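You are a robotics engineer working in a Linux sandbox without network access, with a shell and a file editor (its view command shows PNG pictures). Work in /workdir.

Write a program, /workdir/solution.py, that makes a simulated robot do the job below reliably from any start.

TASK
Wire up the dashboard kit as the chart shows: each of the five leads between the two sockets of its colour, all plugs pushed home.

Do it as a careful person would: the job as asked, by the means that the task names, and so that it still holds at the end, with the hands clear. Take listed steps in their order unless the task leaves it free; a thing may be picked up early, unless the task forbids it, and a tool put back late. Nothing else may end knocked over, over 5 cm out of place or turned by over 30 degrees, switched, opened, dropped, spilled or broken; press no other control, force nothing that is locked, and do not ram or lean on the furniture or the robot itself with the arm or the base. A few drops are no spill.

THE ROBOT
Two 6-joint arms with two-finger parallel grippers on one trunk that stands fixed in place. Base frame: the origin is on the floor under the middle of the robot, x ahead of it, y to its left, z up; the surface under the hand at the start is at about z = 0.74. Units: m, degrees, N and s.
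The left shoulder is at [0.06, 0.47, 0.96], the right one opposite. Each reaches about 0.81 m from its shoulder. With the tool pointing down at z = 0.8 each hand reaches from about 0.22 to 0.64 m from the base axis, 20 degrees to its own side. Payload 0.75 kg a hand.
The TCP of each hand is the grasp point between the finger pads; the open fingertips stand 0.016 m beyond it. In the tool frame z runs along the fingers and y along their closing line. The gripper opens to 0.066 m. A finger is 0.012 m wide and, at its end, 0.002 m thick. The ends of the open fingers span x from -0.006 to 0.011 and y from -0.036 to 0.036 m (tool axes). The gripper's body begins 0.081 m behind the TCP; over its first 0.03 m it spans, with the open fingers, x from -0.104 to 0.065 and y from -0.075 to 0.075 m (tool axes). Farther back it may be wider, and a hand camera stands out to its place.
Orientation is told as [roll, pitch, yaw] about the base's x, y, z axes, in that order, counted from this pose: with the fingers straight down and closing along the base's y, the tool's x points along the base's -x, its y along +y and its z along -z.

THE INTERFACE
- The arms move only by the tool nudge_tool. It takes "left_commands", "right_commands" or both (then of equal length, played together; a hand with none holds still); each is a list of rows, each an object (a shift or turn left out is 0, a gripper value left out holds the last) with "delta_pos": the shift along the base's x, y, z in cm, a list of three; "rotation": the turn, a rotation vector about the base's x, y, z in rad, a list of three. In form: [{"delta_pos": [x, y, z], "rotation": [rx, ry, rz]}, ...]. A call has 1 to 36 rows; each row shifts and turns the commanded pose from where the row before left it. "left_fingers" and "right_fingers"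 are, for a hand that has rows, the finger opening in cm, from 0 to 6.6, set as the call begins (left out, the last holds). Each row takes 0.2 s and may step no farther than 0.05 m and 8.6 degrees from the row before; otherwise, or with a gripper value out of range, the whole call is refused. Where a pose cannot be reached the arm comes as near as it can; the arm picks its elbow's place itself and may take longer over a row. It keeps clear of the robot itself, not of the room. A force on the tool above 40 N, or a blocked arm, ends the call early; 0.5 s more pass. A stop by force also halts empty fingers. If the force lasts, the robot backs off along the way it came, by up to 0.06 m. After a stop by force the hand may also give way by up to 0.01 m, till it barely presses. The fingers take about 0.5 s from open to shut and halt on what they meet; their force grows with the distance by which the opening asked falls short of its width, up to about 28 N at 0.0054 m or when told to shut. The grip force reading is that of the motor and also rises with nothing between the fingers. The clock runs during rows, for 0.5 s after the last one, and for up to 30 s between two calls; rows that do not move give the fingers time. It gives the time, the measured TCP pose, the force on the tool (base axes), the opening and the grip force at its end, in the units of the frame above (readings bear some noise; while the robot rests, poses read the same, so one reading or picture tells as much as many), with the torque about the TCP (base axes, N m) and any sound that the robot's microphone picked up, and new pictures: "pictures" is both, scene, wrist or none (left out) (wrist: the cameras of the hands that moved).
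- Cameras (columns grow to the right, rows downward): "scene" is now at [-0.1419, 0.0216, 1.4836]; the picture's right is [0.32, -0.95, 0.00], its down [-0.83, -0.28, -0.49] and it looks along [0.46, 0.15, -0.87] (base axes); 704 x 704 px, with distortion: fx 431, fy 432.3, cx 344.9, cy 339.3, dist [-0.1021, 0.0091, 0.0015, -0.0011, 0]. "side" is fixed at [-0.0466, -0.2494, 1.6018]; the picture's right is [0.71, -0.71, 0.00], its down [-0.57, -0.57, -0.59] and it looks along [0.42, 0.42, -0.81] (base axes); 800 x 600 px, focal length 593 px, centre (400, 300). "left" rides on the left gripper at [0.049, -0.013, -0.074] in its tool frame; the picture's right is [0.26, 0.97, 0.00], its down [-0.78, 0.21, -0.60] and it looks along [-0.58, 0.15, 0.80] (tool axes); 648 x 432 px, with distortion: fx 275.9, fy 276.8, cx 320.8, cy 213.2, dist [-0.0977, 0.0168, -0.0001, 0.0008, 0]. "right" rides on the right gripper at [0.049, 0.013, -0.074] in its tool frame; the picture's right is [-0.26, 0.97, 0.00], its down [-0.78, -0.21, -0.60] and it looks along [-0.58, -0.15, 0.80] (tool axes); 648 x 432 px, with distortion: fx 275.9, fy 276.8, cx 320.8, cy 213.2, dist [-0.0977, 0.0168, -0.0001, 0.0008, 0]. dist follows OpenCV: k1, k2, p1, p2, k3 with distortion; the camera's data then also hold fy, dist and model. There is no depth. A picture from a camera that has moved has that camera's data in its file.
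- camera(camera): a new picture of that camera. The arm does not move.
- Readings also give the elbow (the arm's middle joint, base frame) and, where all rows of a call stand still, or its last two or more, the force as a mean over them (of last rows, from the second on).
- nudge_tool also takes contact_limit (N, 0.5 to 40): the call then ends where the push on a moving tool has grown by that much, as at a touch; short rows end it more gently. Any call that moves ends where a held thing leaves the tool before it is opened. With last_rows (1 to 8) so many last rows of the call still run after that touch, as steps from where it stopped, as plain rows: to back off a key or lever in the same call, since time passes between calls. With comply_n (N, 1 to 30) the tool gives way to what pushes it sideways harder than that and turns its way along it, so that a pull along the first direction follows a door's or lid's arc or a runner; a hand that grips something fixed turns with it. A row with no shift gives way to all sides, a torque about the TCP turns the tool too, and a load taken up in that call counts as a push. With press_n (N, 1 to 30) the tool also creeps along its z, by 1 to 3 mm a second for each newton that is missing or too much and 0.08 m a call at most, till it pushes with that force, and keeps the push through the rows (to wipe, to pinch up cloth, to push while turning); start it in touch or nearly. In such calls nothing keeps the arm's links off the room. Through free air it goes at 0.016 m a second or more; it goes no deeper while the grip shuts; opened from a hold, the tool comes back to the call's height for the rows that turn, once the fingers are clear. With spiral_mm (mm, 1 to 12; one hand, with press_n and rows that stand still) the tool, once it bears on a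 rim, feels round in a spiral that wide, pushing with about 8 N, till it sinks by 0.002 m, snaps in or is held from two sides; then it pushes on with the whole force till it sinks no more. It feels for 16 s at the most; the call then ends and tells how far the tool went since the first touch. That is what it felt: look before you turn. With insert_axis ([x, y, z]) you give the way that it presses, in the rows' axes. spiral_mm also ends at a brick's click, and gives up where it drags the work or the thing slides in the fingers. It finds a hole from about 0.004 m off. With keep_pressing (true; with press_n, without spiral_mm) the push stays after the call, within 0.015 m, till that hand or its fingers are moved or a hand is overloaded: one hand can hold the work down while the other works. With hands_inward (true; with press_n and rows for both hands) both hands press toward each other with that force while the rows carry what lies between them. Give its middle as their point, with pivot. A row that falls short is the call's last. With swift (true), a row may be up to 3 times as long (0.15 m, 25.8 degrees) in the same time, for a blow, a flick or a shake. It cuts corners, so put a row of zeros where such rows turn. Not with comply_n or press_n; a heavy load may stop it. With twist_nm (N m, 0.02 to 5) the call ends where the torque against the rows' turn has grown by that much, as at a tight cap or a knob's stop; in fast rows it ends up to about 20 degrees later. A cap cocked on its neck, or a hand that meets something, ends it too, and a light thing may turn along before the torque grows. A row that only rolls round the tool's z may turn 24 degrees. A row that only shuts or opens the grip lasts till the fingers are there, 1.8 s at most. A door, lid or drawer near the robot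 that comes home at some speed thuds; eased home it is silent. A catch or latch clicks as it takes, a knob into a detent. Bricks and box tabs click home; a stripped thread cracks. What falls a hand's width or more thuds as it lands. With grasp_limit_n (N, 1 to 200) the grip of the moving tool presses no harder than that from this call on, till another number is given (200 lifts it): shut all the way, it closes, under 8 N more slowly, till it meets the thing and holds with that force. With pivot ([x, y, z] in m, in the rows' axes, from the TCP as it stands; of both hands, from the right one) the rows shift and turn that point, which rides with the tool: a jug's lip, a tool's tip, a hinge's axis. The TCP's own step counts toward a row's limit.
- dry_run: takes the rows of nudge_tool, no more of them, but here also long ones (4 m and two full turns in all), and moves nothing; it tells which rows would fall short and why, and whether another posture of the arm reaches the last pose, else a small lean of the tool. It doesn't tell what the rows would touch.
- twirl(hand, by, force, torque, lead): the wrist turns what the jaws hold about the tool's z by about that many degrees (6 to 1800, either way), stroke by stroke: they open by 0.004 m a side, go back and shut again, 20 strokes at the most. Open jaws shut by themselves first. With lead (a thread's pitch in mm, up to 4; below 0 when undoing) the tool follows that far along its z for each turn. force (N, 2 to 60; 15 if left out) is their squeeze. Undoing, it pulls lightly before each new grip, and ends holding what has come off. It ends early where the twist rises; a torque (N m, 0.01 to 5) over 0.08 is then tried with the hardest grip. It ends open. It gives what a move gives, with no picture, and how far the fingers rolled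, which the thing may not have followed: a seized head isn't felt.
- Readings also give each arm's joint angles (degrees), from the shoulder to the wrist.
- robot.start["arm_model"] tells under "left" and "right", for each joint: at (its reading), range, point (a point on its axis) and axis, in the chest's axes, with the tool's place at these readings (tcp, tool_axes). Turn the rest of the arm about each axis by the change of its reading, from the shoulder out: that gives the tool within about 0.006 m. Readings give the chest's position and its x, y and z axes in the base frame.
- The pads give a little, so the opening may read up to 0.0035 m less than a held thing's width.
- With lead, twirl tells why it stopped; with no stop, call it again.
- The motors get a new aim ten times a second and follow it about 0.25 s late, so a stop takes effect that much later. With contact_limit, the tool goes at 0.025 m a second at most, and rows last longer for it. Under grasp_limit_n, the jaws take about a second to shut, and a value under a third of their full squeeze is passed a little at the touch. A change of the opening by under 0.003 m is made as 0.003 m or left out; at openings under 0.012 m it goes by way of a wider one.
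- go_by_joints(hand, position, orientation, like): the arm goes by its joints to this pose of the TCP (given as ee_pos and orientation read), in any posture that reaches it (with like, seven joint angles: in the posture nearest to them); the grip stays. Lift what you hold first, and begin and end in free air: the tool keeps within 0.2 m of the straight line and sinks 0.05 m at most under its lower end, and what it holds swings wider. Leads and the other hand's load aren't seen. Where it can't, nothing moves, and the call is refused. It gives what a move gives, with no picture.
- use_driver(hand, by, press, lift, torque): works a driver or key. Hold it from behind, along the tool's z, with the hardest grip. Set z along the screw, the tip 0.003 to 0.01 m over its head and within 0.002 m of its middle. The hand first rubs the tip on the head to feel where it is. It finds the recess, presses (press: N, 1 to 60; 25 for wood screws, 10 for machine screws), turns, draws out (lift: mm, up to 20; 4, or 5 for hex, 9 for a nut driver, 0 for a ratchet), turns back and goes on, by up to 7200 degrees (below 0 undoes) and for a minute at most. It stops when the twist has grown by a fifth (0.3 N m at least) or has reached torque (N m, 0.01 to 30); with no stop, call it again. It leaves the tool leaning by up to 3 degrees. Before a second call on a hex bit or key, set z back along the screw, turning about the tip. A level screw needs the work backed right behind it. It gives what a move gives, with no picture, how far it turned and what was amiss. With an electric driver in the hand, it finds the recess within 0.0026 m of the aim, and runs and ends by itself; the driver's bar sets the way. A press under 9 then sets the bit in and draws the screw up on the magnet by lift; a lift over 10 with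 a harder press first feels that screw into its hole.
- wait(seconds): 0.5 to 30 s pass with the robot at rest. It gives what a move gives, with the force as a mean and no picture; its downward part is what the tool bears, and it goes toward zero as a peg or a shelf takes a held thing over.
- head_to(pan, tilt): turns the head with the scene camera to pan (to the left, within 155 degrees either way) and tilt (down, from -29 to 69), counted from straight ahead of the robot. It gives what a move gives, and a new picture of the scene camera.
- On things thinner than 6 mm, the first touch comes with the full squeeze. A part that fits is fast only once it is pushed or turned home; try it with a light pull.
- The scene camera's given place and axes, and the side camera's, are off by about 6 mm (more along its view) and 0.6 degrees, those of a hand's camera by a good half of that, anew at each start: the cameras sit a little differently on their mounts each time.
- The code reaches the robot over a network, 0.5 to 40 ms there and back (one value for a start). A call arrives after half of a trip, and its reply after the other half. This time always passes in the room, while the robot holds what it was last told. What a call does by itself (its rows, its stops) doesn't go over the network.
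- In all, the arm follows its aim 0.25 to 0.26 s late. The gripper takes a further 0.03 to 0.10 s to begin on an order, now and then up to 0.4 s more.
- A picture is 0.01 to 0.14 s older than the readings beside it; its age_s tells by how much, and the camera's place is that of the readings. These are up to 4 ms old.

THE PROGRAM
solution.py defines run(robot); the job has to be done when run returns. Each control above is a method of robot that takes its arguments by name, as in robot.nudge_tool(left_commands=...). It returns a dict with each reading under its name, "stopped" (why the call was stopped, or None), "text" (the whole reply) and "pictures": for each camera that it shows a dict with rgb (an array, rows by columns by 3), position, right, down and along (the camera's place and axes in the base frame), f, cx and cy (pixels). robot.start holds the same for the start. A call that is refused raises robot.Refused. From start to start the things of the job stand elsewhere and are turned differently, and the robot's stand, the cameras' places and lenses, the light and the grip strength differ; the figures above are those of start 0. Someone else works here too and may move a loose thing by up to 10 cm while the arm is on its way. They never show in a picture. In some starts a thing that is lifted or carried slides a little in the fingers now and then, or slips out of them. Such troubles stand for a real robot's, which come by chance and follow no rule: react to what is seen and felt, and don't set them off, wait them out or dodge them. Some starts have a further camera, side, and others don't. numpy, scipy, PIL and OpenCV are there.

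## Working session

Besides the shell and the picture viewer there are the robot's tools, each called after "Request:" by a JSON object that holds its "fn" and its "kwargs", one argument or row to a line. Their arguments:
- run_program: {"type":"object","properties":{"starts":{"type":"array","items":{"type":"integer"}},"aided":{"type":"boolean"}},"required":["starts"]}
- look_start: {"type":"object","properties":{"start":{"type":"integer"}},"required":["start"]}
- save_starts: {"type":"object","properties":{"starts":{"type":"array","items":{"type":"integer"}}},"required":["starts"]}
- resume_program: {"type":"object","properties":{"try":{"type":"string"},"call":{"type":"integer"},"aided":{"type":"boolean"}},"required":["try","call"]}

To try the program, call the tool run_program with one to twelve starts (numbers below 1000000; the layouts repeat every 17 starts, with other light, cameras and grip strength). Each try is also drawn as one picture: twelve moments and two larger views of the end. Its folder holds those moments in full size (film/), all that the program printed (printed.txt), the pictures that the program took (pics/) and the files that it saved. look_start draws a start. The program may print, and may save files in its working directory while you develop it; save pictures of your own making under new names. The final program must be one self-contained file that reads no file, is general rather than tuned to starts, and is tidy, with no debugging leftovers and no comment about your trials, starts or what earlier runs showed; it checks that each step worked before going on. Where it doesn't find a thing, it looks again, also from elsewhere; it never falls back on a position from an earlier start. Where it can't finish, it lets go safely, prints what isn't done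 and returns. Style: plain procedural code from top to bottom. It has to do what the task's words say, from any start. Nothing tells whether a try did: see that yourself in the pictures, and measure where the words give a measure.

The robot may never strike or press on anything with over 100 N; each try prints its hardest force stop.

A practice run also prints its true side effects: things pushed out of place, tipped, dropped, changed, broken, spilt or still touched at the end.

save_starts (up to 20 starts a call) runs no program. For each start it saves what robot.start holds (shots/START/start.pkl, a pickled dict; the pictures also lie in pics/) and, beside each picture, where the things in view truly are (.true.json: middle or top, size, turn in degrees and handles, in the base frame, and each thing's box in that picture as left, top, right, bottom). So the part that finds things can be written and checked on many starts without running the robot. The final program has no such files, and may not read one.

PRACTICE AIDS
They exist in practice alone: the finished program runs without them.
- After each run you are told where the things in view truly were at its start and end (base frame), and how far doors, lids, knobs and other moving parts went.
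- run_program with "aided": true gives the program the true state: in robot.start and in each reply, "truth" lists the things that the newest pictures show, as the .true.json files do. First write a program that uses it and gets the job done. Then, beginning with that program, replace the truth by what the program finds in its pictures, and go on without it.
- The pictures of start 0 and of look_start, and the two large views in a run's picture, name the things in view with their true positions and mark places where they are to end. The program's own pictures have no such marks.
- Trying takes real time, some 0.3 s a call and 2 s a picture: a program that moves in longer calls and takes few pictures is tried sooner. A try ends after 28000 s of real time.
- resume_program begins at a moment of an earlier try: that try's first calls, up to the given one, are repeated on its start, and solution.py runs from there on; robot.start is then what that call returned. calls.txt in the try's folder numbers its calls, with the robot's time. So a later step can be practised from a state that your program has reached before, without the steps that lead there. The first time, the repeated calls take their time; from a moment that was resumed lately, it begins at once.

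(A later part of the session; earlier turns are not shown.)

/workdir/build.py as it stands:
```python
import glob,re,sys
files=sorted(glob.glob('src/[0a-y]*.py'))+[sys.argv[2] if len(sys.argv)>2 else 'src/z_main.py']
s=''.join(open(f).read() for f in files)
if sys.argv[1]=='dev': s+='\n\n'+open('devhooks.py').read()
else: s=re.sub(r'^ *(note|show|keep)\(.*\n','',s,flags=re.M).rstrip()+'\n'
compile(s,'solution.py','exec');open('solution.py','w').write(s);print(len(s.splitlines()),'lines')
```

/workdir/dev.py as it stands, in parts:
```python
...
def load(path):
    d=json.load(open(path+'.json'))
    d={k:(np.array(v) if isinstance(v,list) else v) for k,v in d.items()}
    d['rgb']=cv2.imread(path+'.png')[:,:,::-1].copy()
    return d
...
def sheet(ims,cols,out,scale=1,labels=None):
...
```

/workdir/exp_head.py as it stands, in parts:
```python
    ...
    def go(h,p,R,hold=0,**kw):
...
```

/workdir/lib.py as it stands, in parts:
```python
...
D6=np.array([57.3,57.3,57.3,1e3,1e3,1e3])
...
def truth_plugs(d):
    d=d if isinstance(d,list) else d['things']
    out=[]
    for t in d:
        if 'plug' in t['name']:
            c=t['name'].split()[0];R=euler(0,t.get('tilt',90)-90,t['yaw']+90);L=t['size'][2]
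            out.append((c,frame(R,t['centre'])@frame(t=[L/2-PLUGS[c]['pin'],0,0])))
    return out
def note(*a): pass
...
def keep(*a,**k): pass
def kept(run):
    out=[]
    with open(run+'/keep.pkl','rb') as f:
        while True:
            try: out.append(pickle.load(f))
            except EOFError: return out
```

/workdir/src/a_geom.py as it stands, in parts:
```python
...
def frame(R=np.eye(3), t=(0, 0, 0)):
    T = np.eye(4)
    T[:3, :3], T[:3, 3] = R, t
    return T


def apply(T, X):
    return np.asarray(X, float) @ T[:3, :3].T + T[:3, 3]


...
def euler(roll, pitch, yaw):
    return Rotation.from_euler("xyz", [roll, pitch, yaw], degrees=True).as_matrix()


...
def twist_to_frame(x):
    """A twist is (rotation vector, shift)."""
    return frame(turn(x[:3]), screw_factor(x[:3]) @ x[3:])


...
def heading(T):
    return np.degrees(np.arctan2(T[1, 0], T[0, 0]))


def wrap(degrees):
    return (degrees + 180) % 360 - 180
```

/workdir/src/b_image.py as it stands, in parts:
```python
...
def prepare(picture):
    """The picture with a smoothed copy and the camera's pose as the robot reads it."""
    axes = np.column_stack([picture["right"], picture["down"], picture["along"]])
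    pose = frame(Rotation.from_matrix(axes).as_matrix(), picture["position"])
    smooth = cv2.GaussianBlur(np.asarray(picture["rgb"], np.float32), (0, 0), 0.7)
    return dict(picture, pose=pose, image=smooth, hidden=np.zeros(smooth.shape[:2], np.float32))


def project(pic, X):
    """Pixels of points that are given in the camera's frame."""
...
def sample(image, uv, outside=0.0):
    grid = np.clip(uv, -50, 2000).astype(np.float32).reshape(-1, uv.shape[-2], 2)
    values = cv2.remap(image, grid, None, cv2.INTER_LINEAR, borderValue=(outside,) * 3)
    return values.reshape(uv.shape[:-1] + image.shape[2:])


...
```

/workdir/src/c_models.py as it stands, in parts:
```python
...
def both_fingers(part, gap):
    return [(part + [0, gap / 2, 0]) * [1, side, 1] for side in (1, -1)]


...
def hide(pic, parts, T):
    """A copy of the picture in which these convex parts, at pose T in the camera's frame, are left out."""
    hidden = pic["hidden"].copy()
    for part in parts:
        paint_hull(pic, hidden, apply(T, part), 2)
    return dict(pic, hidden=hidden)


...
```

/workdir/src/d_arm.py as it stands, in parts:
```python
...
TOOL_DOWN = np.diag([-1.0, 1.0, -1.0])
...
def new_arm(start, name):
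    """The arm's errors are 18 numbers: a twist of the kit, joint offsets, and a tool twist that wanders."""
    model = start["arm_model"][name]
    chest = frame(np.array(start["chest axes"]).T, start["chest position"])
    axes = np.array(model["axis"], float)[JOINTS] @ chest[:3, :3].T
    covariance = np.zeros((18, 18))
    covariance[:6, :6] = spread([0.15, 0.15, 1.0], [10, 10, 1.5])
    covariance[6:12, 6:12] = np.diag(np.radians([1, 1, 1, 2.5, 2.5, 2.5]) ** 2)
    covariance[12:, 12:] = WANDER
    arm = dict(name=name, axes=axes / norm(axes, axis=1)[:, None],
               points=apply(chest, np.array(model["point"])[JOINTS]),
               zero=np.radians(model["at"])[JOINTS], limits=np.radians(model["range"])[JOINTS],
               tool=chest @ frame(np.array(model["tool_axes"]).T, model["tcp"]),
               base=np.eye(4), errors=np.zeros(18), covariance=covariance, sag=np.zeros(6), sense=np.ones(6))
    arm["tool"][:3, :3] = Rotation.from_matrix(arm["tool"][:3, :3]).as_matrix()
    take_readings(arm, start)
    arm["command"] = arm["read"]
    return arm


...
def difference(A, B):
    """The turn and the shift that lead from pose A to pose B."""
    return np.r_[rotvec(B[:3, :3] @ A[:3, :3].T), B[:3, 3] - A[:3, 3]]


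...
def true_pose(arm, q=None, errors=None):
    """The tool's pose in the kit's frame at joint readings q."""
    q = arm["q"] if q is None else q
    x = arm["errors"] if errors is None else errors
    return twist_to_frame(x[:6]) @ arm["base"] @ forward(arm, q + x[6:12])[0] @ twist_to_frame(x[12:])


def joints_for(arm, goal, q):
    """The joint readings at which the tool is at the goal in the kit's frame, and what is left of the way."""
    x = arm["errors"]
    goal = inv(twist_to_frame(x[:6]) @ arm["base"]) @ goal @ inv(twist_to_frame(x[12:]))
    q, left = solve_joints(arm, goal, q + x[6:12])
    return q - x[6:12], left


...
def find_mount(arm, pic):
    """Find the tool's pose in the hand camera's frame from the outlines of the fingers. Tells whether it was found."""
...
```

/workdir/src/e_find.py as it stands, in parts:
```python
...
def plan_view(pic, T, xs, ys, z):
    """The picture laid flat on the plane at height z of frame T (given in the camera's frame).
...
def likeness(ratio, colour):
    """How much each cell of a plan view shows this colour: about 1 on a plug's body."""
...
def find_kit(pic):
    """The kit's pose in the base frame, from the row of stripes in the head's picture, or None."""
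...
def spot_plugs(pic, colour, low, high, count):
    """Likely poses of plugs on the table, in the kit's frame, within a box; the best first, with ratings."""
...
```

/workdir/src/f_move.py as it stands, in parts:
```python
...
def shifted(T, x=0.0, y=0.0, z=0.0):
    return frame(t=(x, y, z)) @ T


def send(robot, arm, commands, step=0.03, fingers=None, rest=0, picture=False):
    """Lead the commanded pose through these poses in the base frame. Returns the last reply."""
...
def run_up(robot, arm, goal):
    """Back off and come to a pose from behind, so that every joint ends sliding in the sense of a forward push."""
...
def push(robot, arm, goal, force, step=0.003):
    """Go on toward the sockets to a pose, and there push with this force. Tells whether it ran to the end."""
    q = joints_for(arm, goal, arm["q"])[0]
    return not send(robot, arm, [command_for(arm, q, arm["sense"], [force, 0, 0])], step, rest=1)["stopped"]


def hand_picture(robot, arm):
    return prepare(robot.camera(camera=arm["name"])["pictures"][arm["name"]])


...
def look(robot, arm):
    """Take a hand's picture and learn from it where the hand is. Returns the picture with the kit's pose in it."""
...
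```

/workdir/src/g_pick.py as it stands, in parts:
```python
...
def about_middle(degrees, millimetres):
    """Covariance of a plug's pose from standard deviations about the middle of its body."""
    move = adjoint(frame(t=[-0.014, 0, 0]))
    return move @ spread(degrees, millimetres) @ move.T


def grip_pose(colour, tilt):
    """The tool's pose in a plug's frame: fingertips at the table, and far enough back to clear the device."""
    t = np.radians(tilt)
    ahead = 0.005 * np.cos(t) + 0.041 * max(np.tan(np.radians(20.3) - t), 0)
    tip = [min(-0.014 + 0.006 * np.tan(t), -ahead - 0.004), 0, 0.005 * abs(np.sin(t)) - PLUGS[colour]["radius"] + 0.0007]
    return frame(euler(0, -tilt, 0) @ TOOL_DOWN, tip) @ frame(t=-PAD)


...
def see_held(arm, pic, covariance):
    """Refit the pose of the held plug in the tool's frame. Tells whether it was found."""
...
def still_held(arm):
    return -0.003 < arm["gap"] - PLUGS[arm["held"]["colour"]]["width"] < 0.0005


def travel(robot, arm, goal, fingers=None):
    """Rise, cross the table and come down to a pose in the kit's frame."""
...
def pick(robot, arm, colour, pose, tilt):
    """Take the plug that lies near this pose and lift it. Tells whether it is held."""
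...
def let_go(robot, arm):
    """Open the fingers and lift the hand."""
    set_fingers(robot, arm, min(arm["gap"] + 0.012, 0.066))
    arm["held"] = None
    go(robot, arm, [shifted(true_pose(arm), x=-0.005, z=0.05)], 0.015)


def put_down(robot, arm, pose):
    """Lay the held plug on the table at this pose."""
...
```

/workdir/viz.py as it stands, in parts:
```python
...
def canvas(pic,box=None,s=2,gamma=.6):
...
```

View /workdir/tmp/k.png

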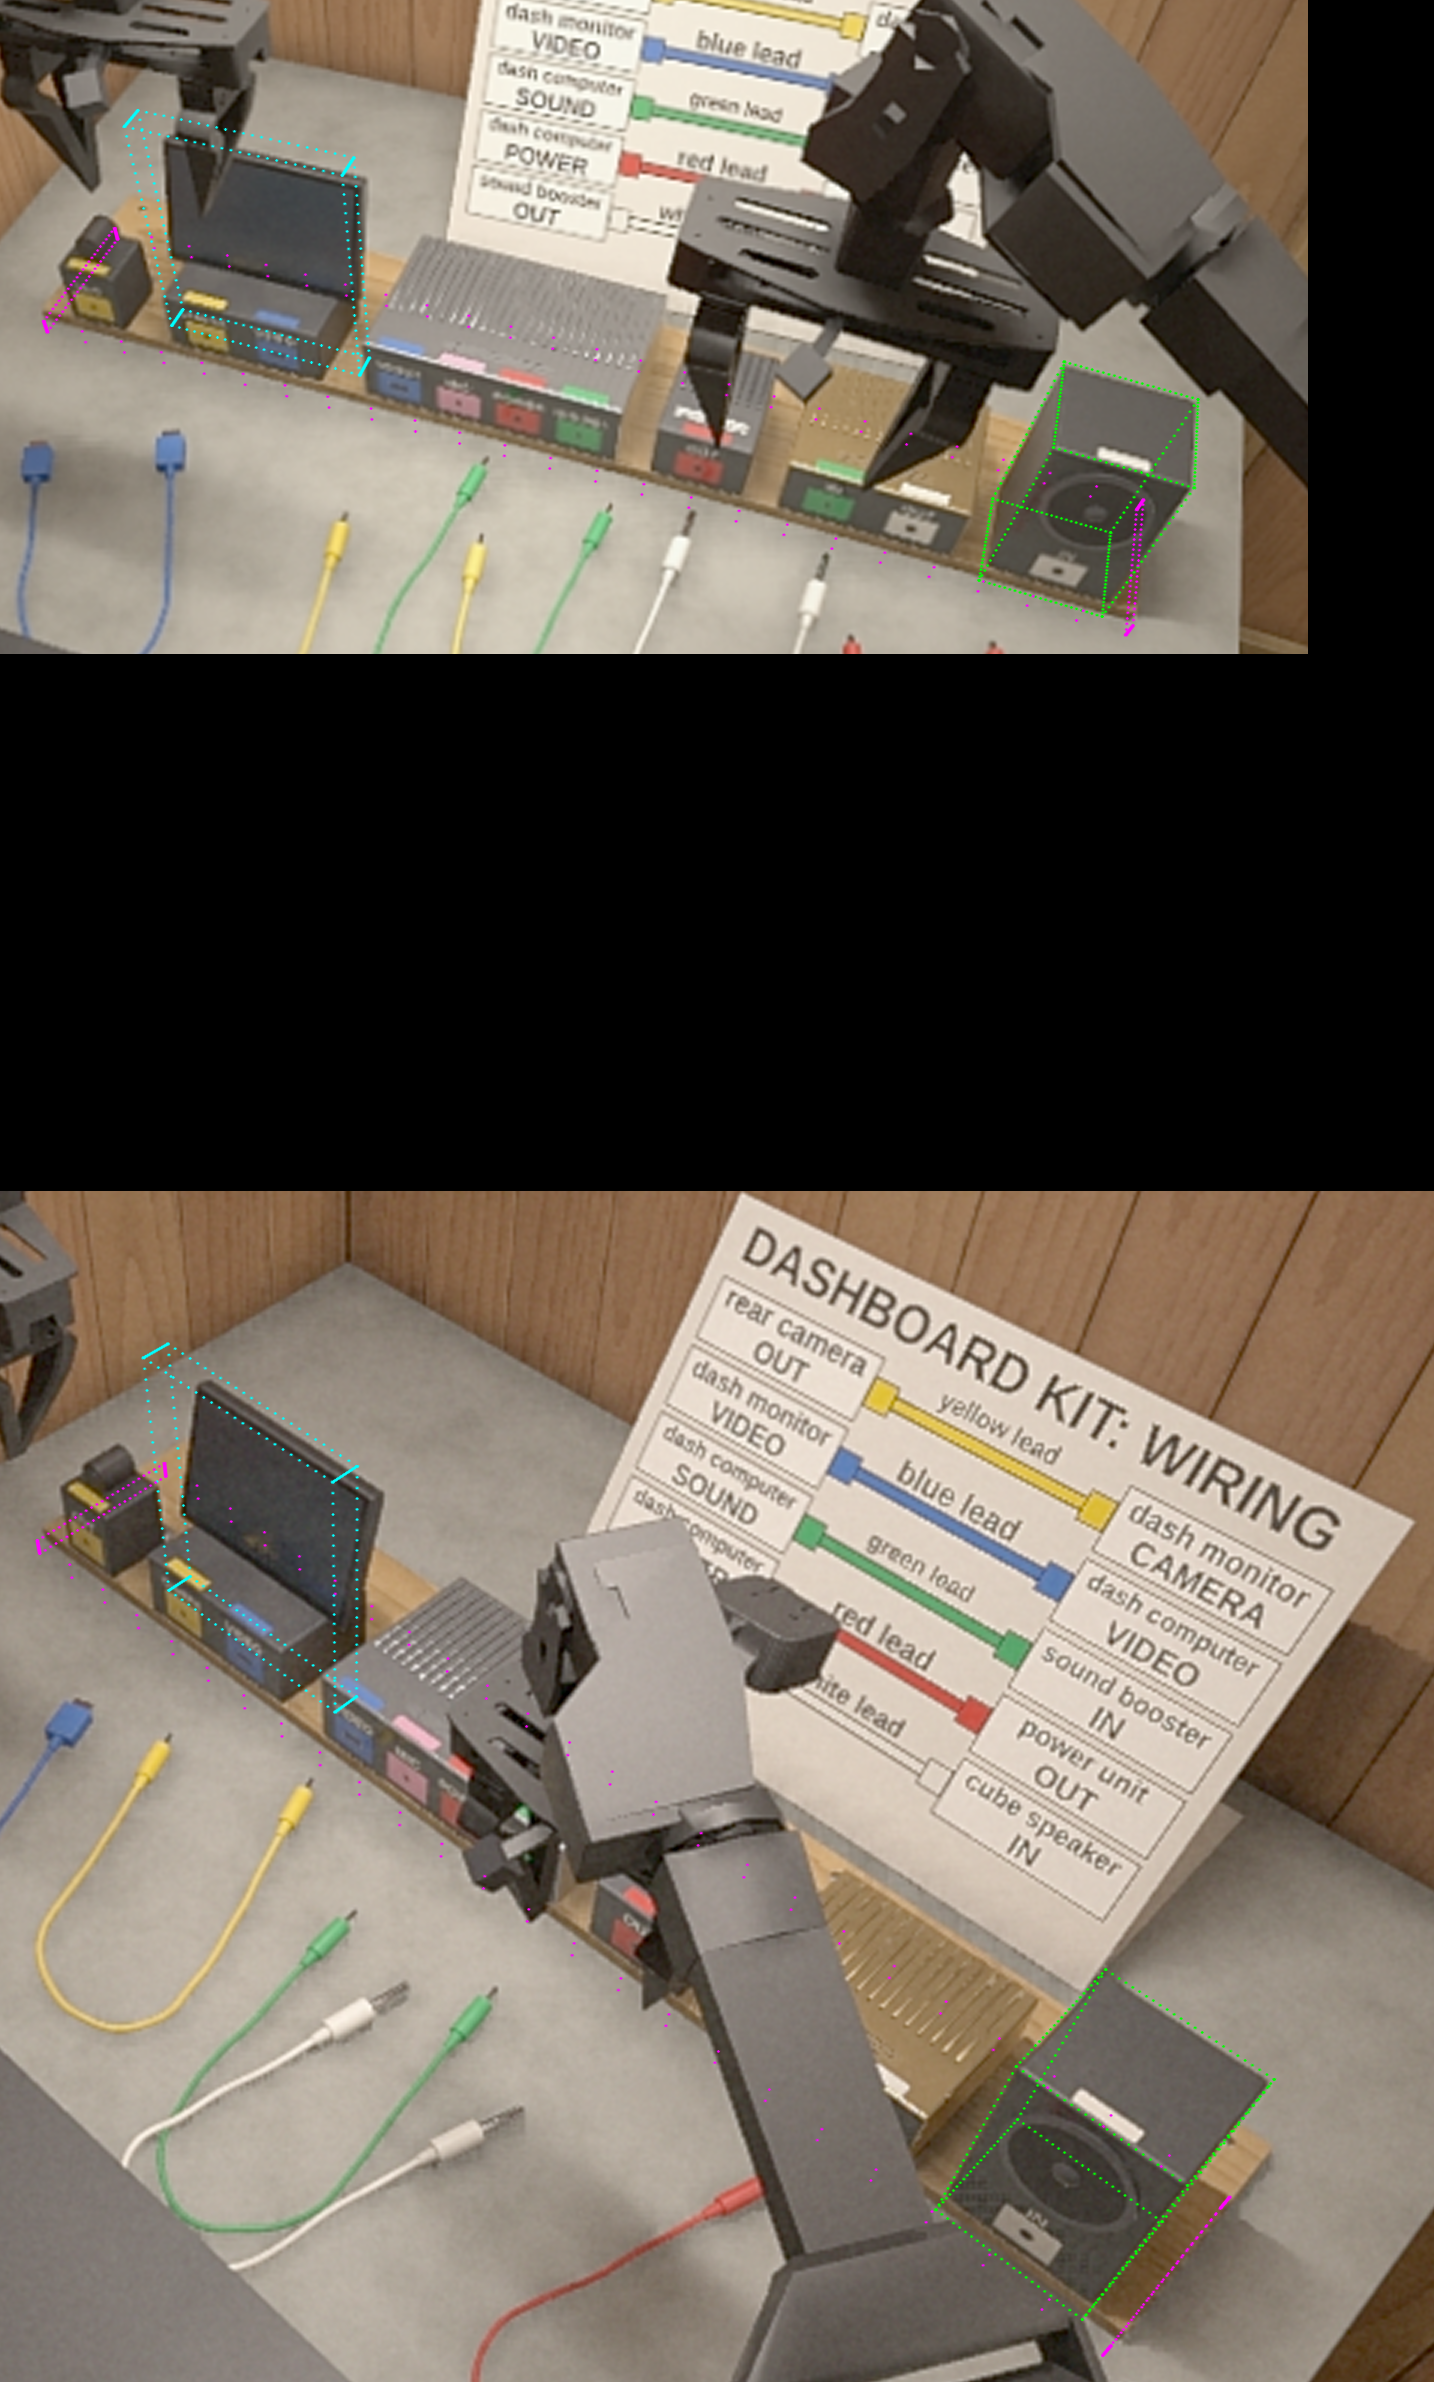

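```bash
cd /workdir && cat > src/h_insert.py <<'E'
# ---------------------------------------------------------------- plugging in

def seat_of(socket, roll=0.0):
    """The pose of a plug that is home in this socket."""
    return frame(euler(roll, 0, 0), [0, socket["y"], SOCKET_HEIGHT])


def pin_tip(arm, seat):
    """Where the tip of the held plug's pin is, counted from the socket's mouth."""
    held = arm["held"]
    return apply(true_pose(arm) @ held["pose"], [PLUGS[held["colour"]]["pin"], 0, 0]) - seat[:3, 3]


def tool_for(arm, seat, tip):
    """The tool's pose that puts the pin's tip at this place, counted from the socket's mouth."""
    held = arm["held"]
    return shifted(seat, tip[0] - PLUGS[held["colour"]]["pin"], tip[1], tip[2]) @ inv(held["pose"])


def watch(robot, arm, degrees=0.5, millimetres=0.3):
    """Look at the kit and at the held plug, which may have shifted by so much. Tells whether both were found."""
    pic = look(robot, arm)
    covariance = arm["held"]["covariance"] + about_middle([0.1, degrees, 0.2], [millimetres, 0.1, millimetres / 2])
    return see_held(arm, pic, covariance) and pic["kit_found"] and still_held(arm)


def line_up(robot, arm, seat, aside):
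    """Bring the pin's tip just before the socket, off its middle by aside. Tells whether it got there."""
    for _ in range(5):
        run_up(robot, arm, tool_for(arm, seat, [-0.004, *aside]))
        seen = watch(robot, arm)
        miss = norm(pin_tip(arm, seat)[1:] - aside)
        note('  lined', pin_tip(arm, seat) * 1000, difference(seat, true_pose(arm) @ arm['held']['pose'])[:3] * 57.3)
        if not seen or miss < 0.0005:
            break
    return seen and miss < 0.002


def press_in(robot, arm, seat, aside):
    """Push the pin on, harder where it sticks. Tells whether it went into the socket."""
    pin, force, depth = PLUGS[arm["held"]["colour"]]["pin"], 0.0, pin_tip(arm, seat)[0]
    for _ in range(40):
        if not push(robot, arm, tool_for(arm, seat, [depth + 0.002, *aside]), force):
            break
        note('  push', force, pin_tip(arm, seat) * 1000, arm['force'], arm['gap'])
        if pin_tip(arm, seat)[0] - depth < 0.0008:
            force += 4
            watch(robot, arm, 2, 1)
            note('   seen', pin_tip(arm, seat) * 1000, difference(seat, true_pose(arm) @ arm['held']['pose'])[:3] * 57.3)
        depth = pin_tip(arm, seat)[0]
        if force > (25 if depth > 0.003 else 9):
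            break
    return depth > 0.003


def plug_in(robot, arm, socket, roll):
    """Put the held plug into this socket and let go of it. Tells whether it went in."""
    seat = seat_of(socket, roll)
    travel(robot, arm, tool_for(arm, seat, [-0.025, 0, 0.003]))
    if not watch(robot, arm, 6, 2):
        return False
    for aside in MM * np.array([[0, 0], [0, 1.2], [0, -1.2], [1.2, 0], [-1.2, 0], [0, 2.4], [0, -2.4]]):
        note(' try', aside * 1000)
        if not line_up(robot, arm, seat, aside):
            return False
        if press_in(robot, arm, seat, aside):
            push(robot, arm, true_pose(arm), 0)
            let_go(robot, arm)
            return True
    return False


E
cat > src/i_plan.py <<'E'
# ---------------------------------------------------------------- choosing what to do next

OBSTACLES = MM * np.array([[[0, -460, 0], [150, 400, 69]], [[0, -442, 0], [80, -352, 144]], [[58, 150, 0], [100, 295, 170]]])
HAND = MM * np.array([[x, y, -81] for x in np.linspace(-104, 65, 12) for y in np.linspace(-75, 75, 7)])
CORD_LENGTH = 0.38
TILTS = (20, 15, 25, 10, 30)


def reaches(arm, tool):
    """Whether the hand can take this pose in the kit's frame, in an easy posture and clear of the devices."""
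    X = apply(tool, np.concatenate([HAND] + both_fingers(FINGER, 0.025)))[:, None]
    if ((X > OBSTACLES[:, 0] - 0.002) & (X < OBSTACLES[:, 1] + 0.002)).all(-1).any():
        return False
    x, y, _ = apply(arm["base"][:3, :3].T @ np.eye(3) if False else inv(arm["base"]), tool[:3, 3]) - arm["points"][0]
    swing, roll = np.arctan2(y, x) * arm["axes"][0, 2], np.arctan2(y, x) - np.arctan2(tool[1, 1], tool[0, 1]) + np.pi / 2
    roll = np.radians(wrap(np.degrees(roll))) * arm["axes"][0, 2]
    q, left = joints_for(arm, tool, np.array([swing, 0.5, 1.65, 0, 0.8, roll]))
    q = np.degrees(q)
    return left < 1e-3 and q[1] < 64 and q[2] > 45 and abs(q[3]) < 70 and q[4] > 12 and abs(q[5]) < 165


def way_to(arms, colour, pose, socket):
    """An arm, a tilt of the hand and a roll of the plug that take a plug from this pose to a socket, or None."""
    for roll in (0,) if PLUGS[colour]["flat"] else (0, -15, 15):
        for tilt in TILTS:
            for arm in arms:
                grip, key = grip_pose(colour, tilt), (socket["y"], tilt, roll)
                if key not in arm["sockets"]:
                    arm["sockets"][key] = reaches(arm, seat_of(socket, roll) @ grip)
                if arm["sockets"][key] and reaches(arm, pose @ grip):
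                    return arm, tilt, roll
    return None


def cord_between(A, B):
    """Roughly where the cord between two plugs lies, seen from above."""
    t = np.linspace(0, 1, 40)[:, None]
    weights = np.hstack([(1 - t) ** 3, 3 * t * (1 - t) ** 2, 3 * t ** 2 * (1 - t), t ** 3])
    for bow in np.arange(0.06, 0.3, 0.02):
        cord = weights @ np.r_[apply(A, [[-0.038, 0, 0], [-bow, 0, 0]]), apply(B, [[-bow, 0, 0], [-0.038, 0, 0]])][:, :2]
        if norm(np.diff(cord, axis=0), axis=1).sum() > CORD_LENGTH:
            break
    return np.r_[cord, [A[:2, 3], B[:2, 3]]]


def middle_of(pose):
    return apply(pose, [-0.014, 0, 0])[:2]


def free_sockets(colour, filled):
    return [socket for socket in SOCKETS if socket["colour"] == colour and socket not in filled]


def cover(plug, pose, plugs, filled):
    """How badly each loose plug would lie under this plug and its cord, were it moved to this pose."""
    ends = [seat_of(socket) for socket in filled if socket["colour"] == plug["colour"]]
    ends += [other["pose"] for other in plugs if other["colour"] == plug["colour"] and other is not plug]
    cord = cord_between(pose, ends[0] if ends else pose)
    return [np.exp(-(norm(cord - middle_of(other["pose"]), axis=1).min() / 0.025) ** 2) *
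            (other["colour"] != plug["colour"]) for other in plugs]


def choose(arms, plugs, filled):
    """The next plug, its socket, and the way to take it there, or None as the way if it has to be moved first."""
    options = []
    for plug in plugs:
        sockets = free_sockets(plug["colour"], filled)
        others = [other for other in plugs if other["colour"] == plug["colour"] and other is not plug]
        for socket in sockets:
            way = way_to(arms, plug["colour"], plug["pose"], socket)
            cost = sum(cover(plug, seat_of(socket), plugs, filled)) + 0.3 * (way is None) + 0.3 * len(sockets)
            if len(sockets) == 2 and others:
                crossed = (plug["pose"][1, 3] > others[0]["pose"][1, 3]) != (socket is sockets[0])
                cost += 0.5 * crossed + 5 * max(0, norm(seat_of(socket)[:2, 3] - others[0]["pose"][:2, 3]) - 0.25)
            options.append((cost + 0.7 * plug["failures"], plug, socket, way))
    return min(options, key=lambda option: option[0])[1:]


def choose_spot(arms, plug, socket, plugs, filled, room):
    """An arm, a tilt and a free spot on the table from which the plug can be taken on to its socket, or None."""
    colour, spots = plug["colour"], []
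    grips = [(arm, tilt) for tilt in (15, 25, 0) for arm in arms if reaches(arm, plug["pose"] @ grip_pose(colour, tilt))]
    for x in np.arange(-0.17, -0.04, 0.015):
        for y in np.arange(-0.44, 0.4, 0.015):
            pose = frame(t=[x, y, PLUGS[colour]["radius"]])
            way = abs(y - socket["y"]) + norm(pose[:2, 3] - plug["pose"][:2, 3])
            spots.append((0.5 * way - 25 * min(room(pose), 0.025), pose))
    for _, pose in sorted(spots, key=lambda spot: spot[0])[:300]:
        for arm, tilt in grips[:2]:
            if reaches(arm, pose @ grip_pose(colour, tilt)) and way_to(arms, colour, pose, socket):
                return arm, tilt, pose
    return None


E
sed -i 's/apply(arm\["base"\]\[:3, :3\].T @ np.eye(3) if False else inv(arm\["base"\]), tool/apply(inv(arm["base"]), tool/' src/i_plan.py
sed -i 's/sag=np.zeros(6), sense=np.ones(6))/sag=np.zeros(6), sense=np.ones(6),\n               sockets={}, held=None)/' src/d_arm.py
cat > src/z_main.py <<'E'
# ---------------------------------------------------------------- the job

REST = dict(left=[0.33, 0.55, 0.97], right=[0.33, -0.38, 0.97])
AREA = (-0.3, -0.53), (-0.015, 0.47)


def park(robot, arm):
    rest = frame(euler(0, -10, 0) @ TOOL_DOWN, REST[arm["name"]])
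    if norm(difference(arm["read"], rest)[3:]) > 0.04:
        way = [shifted(arm["read"], x=-0.02, z=max(0.0, TABLE + 0.13 - arm["read"][2, 3])), rest]
        send(robot, arm, way, 0.04)


def survey(robot, arms, filled):
    """Look over the table with the head. Returns the kit's pose, the loose plugs, and a measure of free room."""
    for arm in arms:
        park(robot, arm)
    for pan, tilt in ((15, 50), (5, 45), (25, 55)):
        pic = prepare(robot.head_to(pan=pan, tilt=tilt)["pictures"]["scene"])
        kit = find_kit(pic)
        if kit is not None:
            break
    else:
        return None, [], None
    xs, ys = [np.arange(a, b, CELL) for a, b in zip(*AREA)]
    ratio, _ = plan_view(pic, pic["kit"], xs, ys, 0.003)
    taken = np.max([likeness(ratio, colour) for colour in PLUGS], axis=0) > 0.35
    distance = CELL * cv2.distanceTransform(np.uint8(~taken), cv2.DIST_L2, 3)

    def room(pose):
        X = apply(pose, [[x, 0, 0] for x in (-0.04, -0.025, -0.01, 0.005)])
        return sample(distance, ((X[:, :2] - AREA[0]) / CELL)[:, ::-1]).min()

    for socket in filled:
        pic = hide(pic, PLUGS[socket["colour"]]["parts"], pic["kit"] @ seat_of(socket))
    plugs = []
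    for colour in PLUGS:
        for pose, rating in spot_plugs(pic, colour, *AREA, len(free_sockets(colour, filled))):
            plugs.append(dict(colour=colour, pose=pose, rating=rating, failures=0))
    note('SURVEY', ['%s %.0f %.0f %.0f (%.2f)' % (p['colour'], *(p['pose'][:2, 3] * 1000), heading(p['pose']), p['rating']) for p in plugs])
    return kit, plugs, room


def calibrate(robot, arm):
    """Find where the hand's camera sits on the hand, and then where the hand is. Tells whether both were found."""
    side = 1 if arm["name"] == "left" else -1
    for x, y, z, tilt in ((-0.15, 0.2, 0.12, 0), (-0.17, 0.12, 0.1, -5), (-0.15, 0.28, 0.12, 0)):
        goal = frame(euler(0, -tilt, 0) @ TOOL_DOWN, [x, arm["base"][1, 3] + side * y, z])
        go(robot, arm, [goal], fingers=0.04)
        if find_mount(arm, hand_picture(robot, arm)):
            for tilt in (10, 20):
                go(robot, arm, [frame(euler(0, -tilt, 0) @ TOOL_DOWN, goal[:3, 3] + [0.06, 0, -0.02])])
                if look(robot, arm)["kit_found"]:
                    return True
    return False


def run(robot):
    arms, filled, failed = [new_arm(robot.start, name) for name in ("right", "left")], [], []
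    kit, _, _ = survey(robot, arms, filled)
    if kit is None:
        print("The kit was not found: no lead is plugged in.")
        return
    for arm in arms:
        arm["base"] = inv(kit)
        calibrate(robot, arm)
        park(robot, arm)
    for _ in range(STEPS):
        _, plugs, room = survey(robot, arms, filled)
        if not plugs:
            break
        for plug in plugs:
            plug["failures"] = sum(colour == plug["colour"] and norm(middle_of(pose) - middle_of(plug["pose"])) < 0.02
                                   for colour, pose in failed)
        plug, socket, way = choose(arms, plugs, filled)
        colour, done = plug["colour"], False
        if way:
            arm, tilt, roll = way
            note('PLUG', colour, plug['pose'][:2, 3] * 1000, socket['y'], arm['name'], tilt, roll)
            if pick(robot, arm, colour, plug["pose"], tilt):
                done = plug_in(robot, arm, socket, roll)
                if done:
                    filled.append(socket)
                else:
                    go(robot, arm, [shifted(true_pose(arm), x=-0.03)])
                    put_down(robot, arm, frame(t=[-0.06, socket["y"], PLUGS[colour]["radius"]]))
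        else:
            move = choose_spot(arms, plug, socket, plugs, filled, room)
            if move:
                arm, tilt, spot = move
                note('MOVE', colour, plug['pose'][:2, 3] * 1000, spot[:2, 3] * 1000, arm['name'], tilt)
                done = pick(robot, arm, colour, plug["pose"], tilt)
                if done:
                    put_down(robot, arm, spot)
        note('RESULT', done)
        if not done:
            failed.append((colour, plug["pose"]))
    for arm in arms:
        park(robot, arm)
    print("filled", [(socket["colour"], socket["y"]) for socket in filled])


STEPS = 3
E
cat > tmp/tp.py <<'E'
from lib import *
for s in range(17):
    st=pickle.load(open(f'shots/{s}/start.pkl','rb'))
    pic=prepare(st['pictures']['scene']);kit=find_kit(pic)
    arms=[new_arm(st,h) for h in('right','left')]
    for a in arms:a['base']=inv(kit)
    plugs=[dict(colour=c,pose=inv(kit)@T,failures=0) for c,T in truth_plugs(json.load(open(f'shots/{s}/pics/000_scene.true.json')))]
    filled=[];txt='';t=time.time()
    for k in range(20):
        if not plugs:break
        p,so,way=choose(arms,plugs,filled)
        if way:
            txt+=' %s%d%s%d%s(%.1f)'%(p['colour'][0],so['y']*1000,way[0]['name'][0].upper(),way[1],'r' if way[2] else '',sum(cover(p,seat_of(so),plugs,filled)));filled.append(so);plugs=[q for q in plugs if q is not p]
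        else:
            room=lambda T:min(norm(middle_of(T)-middle_of(q['pose'])) for q in plugs)-.02
            m=choose_spot(arms,p,so,plugs,filled,room)
            if m is None: txt+=' NONE'+p['colour'];break
            txt+=' [%s %d>%d,%d]'%(p['colour'][0],p['pose'][1,3]*1000,*(m[2][:2,3]*1000));p['pose']=m[2]
    print(s,len(filled),'%.0fs'%(time.time()-t),txt)
E
./py tmp/tp.py
```

```text
0 10 8s  y353L20(0.2) [b 342>-50,145] [b 249>-95,115] y253L20(0.0) b193L20(0.0) b93L20(0.0) g-232L20r(0.3) g-47L20(0.8) [r -283>-65,-169] [w -52>-125,-259] [w -152>-140,-214] w-292R30(0.0) w-397R30(0.6) [r -379>-95,-214] r0L20(0.0) r-137L20(0.0)
1 10 4s  g-47L20(0.3) w-397R30(0.0) g-232L25r(0.2) [b 355>-50,160] b193L20(0.0) y253L20(0.0) y353L20(0.0) b93L20(0.0) r0L20(0.1) [w -112>-95,-244] r-137R30r(0.0) w-292R30(0.0)
2 7 5s  b193L20(0.0) g-47L20(0.2) g-232L20r(0.2) [b 236>-50,100] b93L20(0.2) y253L20(0.0) y353L15r(0.0) [w -98>-95,-244] w-292R30(0.1) NONEred
3 7 4s  g-47L20(0.2) [b 329>-50,145] b193L20(0.0) y253L20(0.0) y353L20(0.0) b93L20(0.0) g-232L20r(0.7) w-397R30(0.7) NONEred
4 4 3s  b193L20(0.0) g-47L20(0.1) g-232L20r(0.1) [w -166>-65,-214] w-292R30(0.2) NONEred
5 2 1s  g-47L20(0.0) w-292R30(0.1) NONEred
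6 6 4s  g-47L20(0.1) g-232L20r(0.3) [b 357>-50,160] [b 257>-65,115] y253L20(0.1) y353L20(0.0) b193L20(0.0) b93L20(0.0) NONEred
7 4 2s  g-47L20(0.0) g-232L20r(0.2) w-292R30(0.1) w-397R30(0.5) NONEred
8 7 3s  g-47L15(0.0) [y 98>-65,145] y253L20(0.2) b93L20(0.1) y353L15r(0.4) b193L20(0.0) g-232L20r(1.0) w-397R30(0.6) NONEred
9 6 4s  g-47L20(0.0) g-232L20r(0.3) y253L20(0.2) y353L10r(0.6) [b 379>-50,385] b193L20(0.0) [b 288>-65,100] b93L20(0.0) NONEred
10 10 3s  g-47L20(0.0) y253L20(0.0) y353L20(0.1) b193L20(0.0) b93L20(0.0) g-232L20r(0.7) r-137R25r(0.6) w-397R30(0.0) w-292R30(0.7) [r -313>-65,-154] r0L20(0.0)
11 10 5s  y253L20(0.0) y353L20(0.1) b193L20(0.0) b93L20(0.0) g-47L20(0.0) g-232L20r(0.1) w-397R30(0.2) [r -408>-110,-199] r0L20(0.0) [r -316>-65,-199] [w -163>-95,-244] r-137L20(0.0) w-292R30(0.0)
12 10 8s  b193L20(0.2) b93L20(0.3) y353L15r(0.0) [y 127>-125,115] y253L20(0.0) g-47L20(0.2) [w -132>-50,-184] w-292R30(0.0) w-397R30(0.0) g-232L20r(0.0) [r -445>-80,-154] [r -347>-65,-199] r-137L20(0.0) r0L20(0.0)
13 10 5s  g-47L20(0.0) y253L20(0.3) b93L20(0.2) y353L20(0.7) b193L20(0.0) g-232L20r(0.8) w-397R30(0.6) [r -401>-80,-184] r0L20(0.0) [w -131>-95,-244] [r -303>-65,-169] w-292R30(0.0) r-137L20(0.0)
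14 10 4s  g-47L20(0.0) g-232L20r(1.0) b193L20(0.7) y353L15r(0.1) y253L20(0.9) [b 261>-95,100] b93L20(0.0) [r -373>-65,-169] w-397R30(0.0) r0L20(0.0) w-292R30(0.8) [r -279>-110,-139] r-137L20(0.0)
15 4 3s  w-397R30(0.0) [w -163>-50,-229] w-292R30(0.0) g-47L15(0.1) g-232L20r(0.0) [r -447>-50,-184] NONEred
16 10 4s  g-47L20(0.0) w-292R30(0.0) w-397R30(0.0) g-232L20r(0.0) [r -442>-50,-169] [r -344>-65,-214] r-137L20(0.0) r0L20(0.0) y353L20(0.6) [b 358>-50,160] [b 258>-95,115] y253L20(0.0) b193L20(0.0) b93L20(0.0)
```

```bash
cd /workdir && cat > tmp/tq.py <<'E'
from lib import *
def post(arm,tool):
    X = apply(tool, np.concatenate([HAND] + both_fingers(FINGER, 0.025)))[:, None]
    hit=((X > OBSTACLES[:, 0] - 0.002) & (X < OBSTACLES[:, 1] + 0.002)).all(-1).any()
    x, y, _ = apply(inv(arm["base"]), tool[:3, 3]) - arm["points"][0]
    swing, roll = np.arctan2(y, x) * arm["axes"][0, 2], np.arctan2(y, x) - np.arctan2(tool[1, 1], tool[0, 1]) + np.pi / 2
    roll = np.radians(wrap(np.degrees(roll))) * arm["axes"][0, 2]
    q, left = joints_for(arm, tool, np.array([swing, 0.5, 1.65, 0, 0.8, roll]))
    return ('HIT' if hit else '')+(str(np.degrees(q).round().astype(int)[1:]) if left<1e-3 else '-')
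for s in (0,2,3,4,5,6,9,15):
    st=pickle.load(open(f'shots/{s}/start.pkl','rb'))
    pic=prepare(st['pictures']['scene']);kit=find_kit(pic)
    arms={h:new_arm(st,h) for h in('right','left')}
    for a in arms.values():a['base']=inv(kit)
    for c,T in truth_plugs(json.load(open(f'shots/{s}/pics/000_scene.true.json'))):
        if c in('red','blue'):
            P=inv(kit)@T;a=arms['left' if c=='blue' else 'right']
            print(s,c,(P[:2,3]*1000).round(),round(heading(P)),*[post(a,P@grip_pose(c,t)) for t in(0,10,20)])
print(arms['left']['axes'],arms['right']['axes'])
E
./py tmp/tq.py
```

```text
0 blue [-130.  342.] 21 [ 20 132   0  28   7] [ 17 139  -6  14  13] [  16  145 -113    3  121]
0 blue [-94. 249.] 21 [ 23 126   0  31  25] [ 20 132 -14  19  40] [ 19 138 -62  11  91]
0 red [ -59. -284.] -16 HIT[52 67  0 62 64] [ 50  72 -11  55  73] [ 48  76 -24  51  85]
0 red [ -88. -380.] -16 HIT[37 96  0 47 58] [ 36 100 -14  40  72] [ 35 104 -31  37  90]
2 blue [-31. 335.] -10 [ 30 111   0  39 -19] [ 27 117   8  26 -27] [ 25 124  33  14 -53]
2 blue [-49. 236.] -10 [ 28 116   0  37  -4] [ 25 123   2  23  -6] [ 23 130  13   8 -18]
2 red [-130. -323.] 33 [37 96  0 47 14] [ 34 103  -5  33  19] [ 31 111 -17  19  32]
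2 red [ -77. -407.] 33 HIT[ 35 100   0  45   1] HIT[ 32 108   0  31   2] HIT[ 30 115  -2  15   3]
3 blue [-133.  330.] 26 [ 20 133   0  28  14] [ 17 139 -11  15  25] [ 16 145 -96   6 113]
3 blue [-88. 240.] 26 [ 24 124   0  32  31] [ 21 130 -15  21  47] [ 21 135 -56  14  91]
3 red [ -91. -279.] 18 [46 78  0 56 33] [43 86 -8 44 41] [ 40  93 -23  33  55]
3 red [ -60. -374.] 18 HIT[39 92  0 49 23] HIT[ 36 100  -7  35  30] HIT[ 33 108 -23  23  46]
4 blue [-74. 361.] -6 [ 27 117   0  36 -22] [ 24 124  10  23 -32] [ 23 130  44  12 -68]
4 blue [-85. 262.] -6 [ 24 123   0  33  -6] [ 21 130   3  19  -9] [ 20 136  33   4 -40]
4 red [-117. -315.] 31 [40 91  0 50 17] [36 99 -5 36 23] [ 34 106 -18  22  36]
4 red [ -66. -401.] 31 HIT[37 96  0 47  5] HIT[ 34 104  -2  32   7] HIT[ 31 112  -7  17  12]
5 blue [-79. 354.] -18 [ 27 118   0  36 -33] [ 24 123  14  25 -48] [ 23 129  47  17 -83]
5 blue [-110.  260.] -18 [ 22 127   0  30 -18] [ 20 134  11  18 -30] [ 19 140  68   8 -89]
5 red [ -83. -322.] 27 HIT[42 87  0 51 19] HIT[38 95 -6 38 24] HIT[ 35 103 -18  24  36]
5 red [ -38. -411.] 27 HIT[39 93  0 48  7] HIT[ 35 102  -2  34   9] HIT[ 32 110  -8  19  15]
6 blue [-104.  357.] 2 [ 22 127   0  31 -13] [ 20 133   8  17 -21] [ 19 140  66   6 -80]
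6 blue [-99. 257.] 2 [ 22 128   0  30   5] [ 19 135  -4  16   9] [ 18 141 -68   3  74]
6 red [ -83. -320.] 30 HIT[41 89  0 50 15] HIT[37 98 -5 36 20] HIT[ 34 106 -16  22  31]
6 red [ -32. -407.] 30 HIT[38 94  0 48  3] HIT[ 35 102  -1  33   4] HIT[ 32 110  -4  18   6]
9 blue [-109.  380.] 23 [ 23 125   0  31   5] [ 20 132  -3  18   8] [ 19 139 -40   3  45]
9 blue [-70. 289.] 23 [ 26 120   0  34  21] [ 23 127 -10  22  32] [ 22 133 -49  11  72]
9 red [ -79. -276.] 25 [48 74  0 58 23] [44 83 -6 44 29] [ 41  92 -17  31  40]
9 red [ -36. -367.] 25 HIT[43 84  0 53 12] HIT[39 93 -4 38 16] HIT[ 36 102 -12  23  25]
15 blue [-107.  358.] 15 [ 22 127   0  31  -1] [ 20 133   1  17  -2] [ 18 140  15   2 -17]
15 blue [-82. 261.] 15 [ 24 124   0  32  16] [ 21 130  -9  19  26] [ 20 136 -55   8  73]
15 red [ -47. -348.] -6 HIT[45 79  0 55 47] HIT[ 42  86 -11  46  57] HIT[ 41  92 -26  38  72]
15 red [ -57. -448.] -6 HIT[ 35 100   0  45  38] HIT[ 33 106 -12  34  50] HIT[ 31 112 -33  26  72]
[[ 0.    0.   -1.  ]
 [ 0.12  0.99  0.  ]
 [ 0.12  0.99  0.  ]
 [-0.99  0.12  0.08]
 [ 0.12  0.99  0.  ]
 [ 0.01 -0.    1.  ]] [[ 0.    0.    1.  ]
 [-0.91  0.41  0.  ]
 [-0.91  0.41  0.  ]
 [ 0.39  0.88  0.27]
 [-0.91  0.41  0.  ]
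 [-0.01 -0.01 -1.  ]]
```

```bash
cd /workdir && cat > tmp/m1.py <<'E'
exec_main = None
E
sed 's/^def run(robot):/def run0(robot):/' src/z_main.py > tmp/m1.py; cat >> tmp/m1.py <<'E'


def run(robot):
    arms = [new_arm(robot.start, name) for name in ("right", "left")]
    park(robot, arms[0])
    a = arms[1]
    for k, R in enumerate([euler(0, 0, -100), euler(0, -60, -90), euler(0, -75, -30)]):
        send(robot, a, [frame(R @ TOOL_DOWN, [0.40, 0.18, 1.05])], 0.04)
        r = robot.head_to(pan=20, tilt=35)
        keep('hand', read=a['read'])
E
python build.py dev tmp/m1.py
```

```text
1081 lines
```

Request:
{"fn": "run_program", "kwargs": {
  "starts": [0]
}}

```text
start 0: the program ran to its end; ended at 15 s after 7 calls; force stops 0; side effects: none; picture: runs/007_start0/film.png
truly, at the start (base frame, m): yellow patch lead middle [0.32, 0.296, 0.743]; yellow lead plug middle [0.411, 0.387, 0.746], turned -68.0 degrees; yellow lead plug middle [0.448, 0.294, 0.746], turned -68.0 degrees; blue patch lead middle [0.265, 0.455, 0.743]; blue lead plug middle [0.355, 0.543, 0.746], turned -69.0 degrees; blue lead plug middle [0.391, 0.45, 0.746], turned -69.0 degrees; green patch lead middle [0.283, 0.139, 0.743]; green lead plug middle [0.391, 0.206, 0.746], turned -83.0 degrees; green lead plug middle [0.409, 0.107, 0.746], turned -81.0 degrees; red patch lead middle [0.3, -0.089, 0.743]; red lead plug middle [0.426, -0.074, 0.746], turned -106.0 degrees; red lead plug middle [0.397, -0.17, 0.746], turned -106.0 degrees; white patch lead middle [0.245, 0.129, 0.744]; white lead plug middle [0.366, 0.154, 0.747], turned -100.0 degrees; white lead plug middle [0.351, 0.054, 0.747], turned -106.0 degrees; wiring chart middle [0.769, 0.078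, 0.873], turned -90.0 degrees
truly, at the end (base frame, m): yellow patch lead middle [0.32, 0.296, 0.743]; yellow lead plug middle [0.411, 0.387, 0.746], turned -68.0 degrees; yellow lead plug middle [0.448, 0.294, 0.746], turned -68.0 degrees; blue patch lead middle [0.265, 0.455, 0.743]; blue lead plug middle [0.355, 0.543, 0.746], turned -69.0 degrees; blue lead plug middle [0.391, 0.45, 0.746], turned -69.0 degrees; green patch lead middle [0.283, 0.139, 0.743]; green lead plug middle [0.391, 0.206, 0.746], turned -83.0 degrees; green lead plug middle [0.409, 0.107, 0.746], turned -81.0 degrees; red patch lead middle [0.3, -0.089, 0.743]; red lead plug middle [0.426, -0.074, 0.746], turned -106.0 degrees; red lead plug middle [0.397, -0.17, 0.746], turned -106.0 degrees; white patch lead middle [0.245, 0.129, 0.744]; white lead plug middle [0.366, 0.154, 0.747], turned -100.0 degrees; white lead plug middle [0.351, 0.054, 0.747], turned -106.0 degrees; wiring chart middle [0.769, 0.078, 0.873], turned -90.0 degrees
```

```bash
cd /workdir && cat > tmp/hand.py <<'E'
from lib import *
run='runs/007_start0'
R=[k[2]['read'] for k in kept(run) if k[0]=='hand']
fs=sorted(glob.glob(run+'/pics/*_scene.png'))[1:]
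ims=[]
for T,f in zip(R,fs):
    p=prepare(dev.load(f[:-4]));C=inv(p['pose'])@T
    c=project(p,apply(C,[[0,0,-.08]]))[0]
    im,dots=viz.canvas(p,(c[0]-130,c[1]-130,c[0]+130,c[1]+130),2.2,.5)
    B=box((-104,-75,-111),(65,75,-81))
    for i in range(8):
        for j in range(i):
            if (B[i]!=B[j]).sum()==1: dots(project(p,apply(C,np.linspace(B[i],B[j],18))),(255,0,0) if B[i][0]<0 and B[j][0]<0 else (0,255,0),1)
    dots(project(p,apply(C,np.concatenate(both_fingers(FINGER,.066)))),(0,255,255),1.5)
    ims.append(im)
dev.sheet(ims,3,'tmp/k.png')
E
./py tmp/hand.py
```

```text
(no output)
```

View /workdir/tmp/k.png

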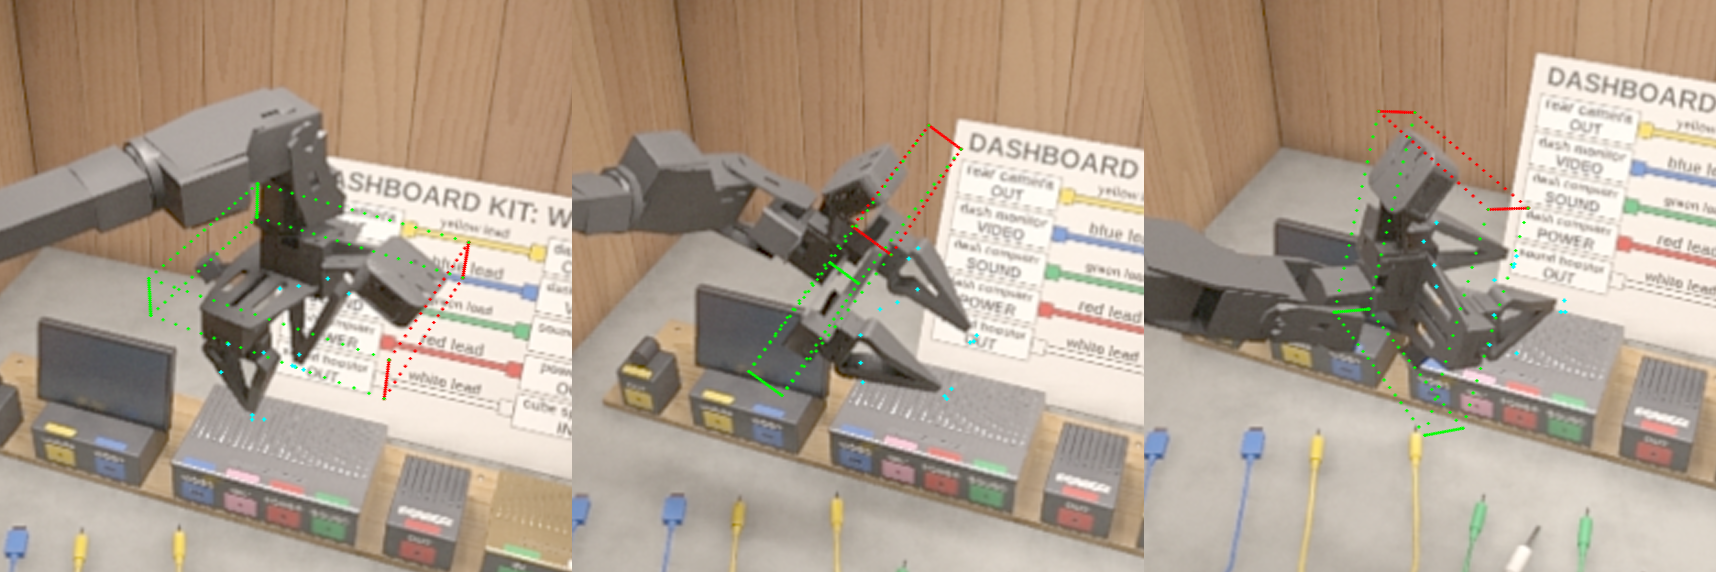

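```bash
cd /workdir && cat > tmp/hand.py <<'E'
from lib import *
from scipy.optimize import least_squares
run='runs/007_start0'
R=[k[2]['read'] for k in kept(run) if k[0]=='hand']
fs=sorted(glob.glob(run+'/pics/*_scene.png'))[1:]
ims=[]
tips=[[(250,410),(305,362)],[(938-572,388),(970-572,328)],[(1554-1144,301),(1505-1144,252)]]
for T,f,tp in zip(R,fs,tips):
    p=prepare(dev.load(f[:-4]));C=inv(p['pose'])@T
    c=project(p,apply(C,[[0,0,-.08]]))[0]
    b=np.array([c[0]-130,c[1]-130]).astype(int)
    uv=np.array(tp)/2.2+b
    X=np.array([[.003,.034,.016],[.003,-.034,.016]])
    best=None
    for XX in (X,X[::-1]):
        pv=frame(t=[0,0,-.22])
        r=least_squares(lambda x:np.r_[(project(p,apply(C@pv@twist_to_frame(x)@inv(pv),XX))-uv).ravel(),x/[.04,.04,.04,.004,.004,.004]],np.zeros(6))
        if best is None or r.cost<best.cost:best=r
    C=C@pv@twist_to_frame(best.x)@inv(pv);print(best.x*D6)
    im,dots=viz.canvas(p,(c[0]-80,c[1]-80,c[0]+80,c[1]+80),3.6,.5)
    def wire(B,M,col):
        for i in range(8):
            for j in range(i):
                if (B[i]!=B[j]).sum()==1: dots(project(p,apply(C@M,np.linspace(B[i],B[j],14))),col,1)
    wire(box((-30,-75,-100),(30,75,-81)),np.eye(4),(0,255,0))
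    wire(box((0,-21,-23),(42,21,0)),frame(euler(0,25,0),[-.103,0,-.108]),(255,0,0))
    dots(project(p,apply(C,np.concatenate(both_fingers(FINGER,.066)))),(0,255,255),1.5)
    ims.append(im)
dev.sheet(ims,3,'tmp/k.png')
E
./py tmp/hand.py
```

```text
[-0.6   0.38  5.18  0.23  0.55 -1.76]
[-0.01 -0.19  2.72 -0.22  0.64 -5.84]
[-1.65 -0.06  1.5  -0.09  1.63 -1.82]
```

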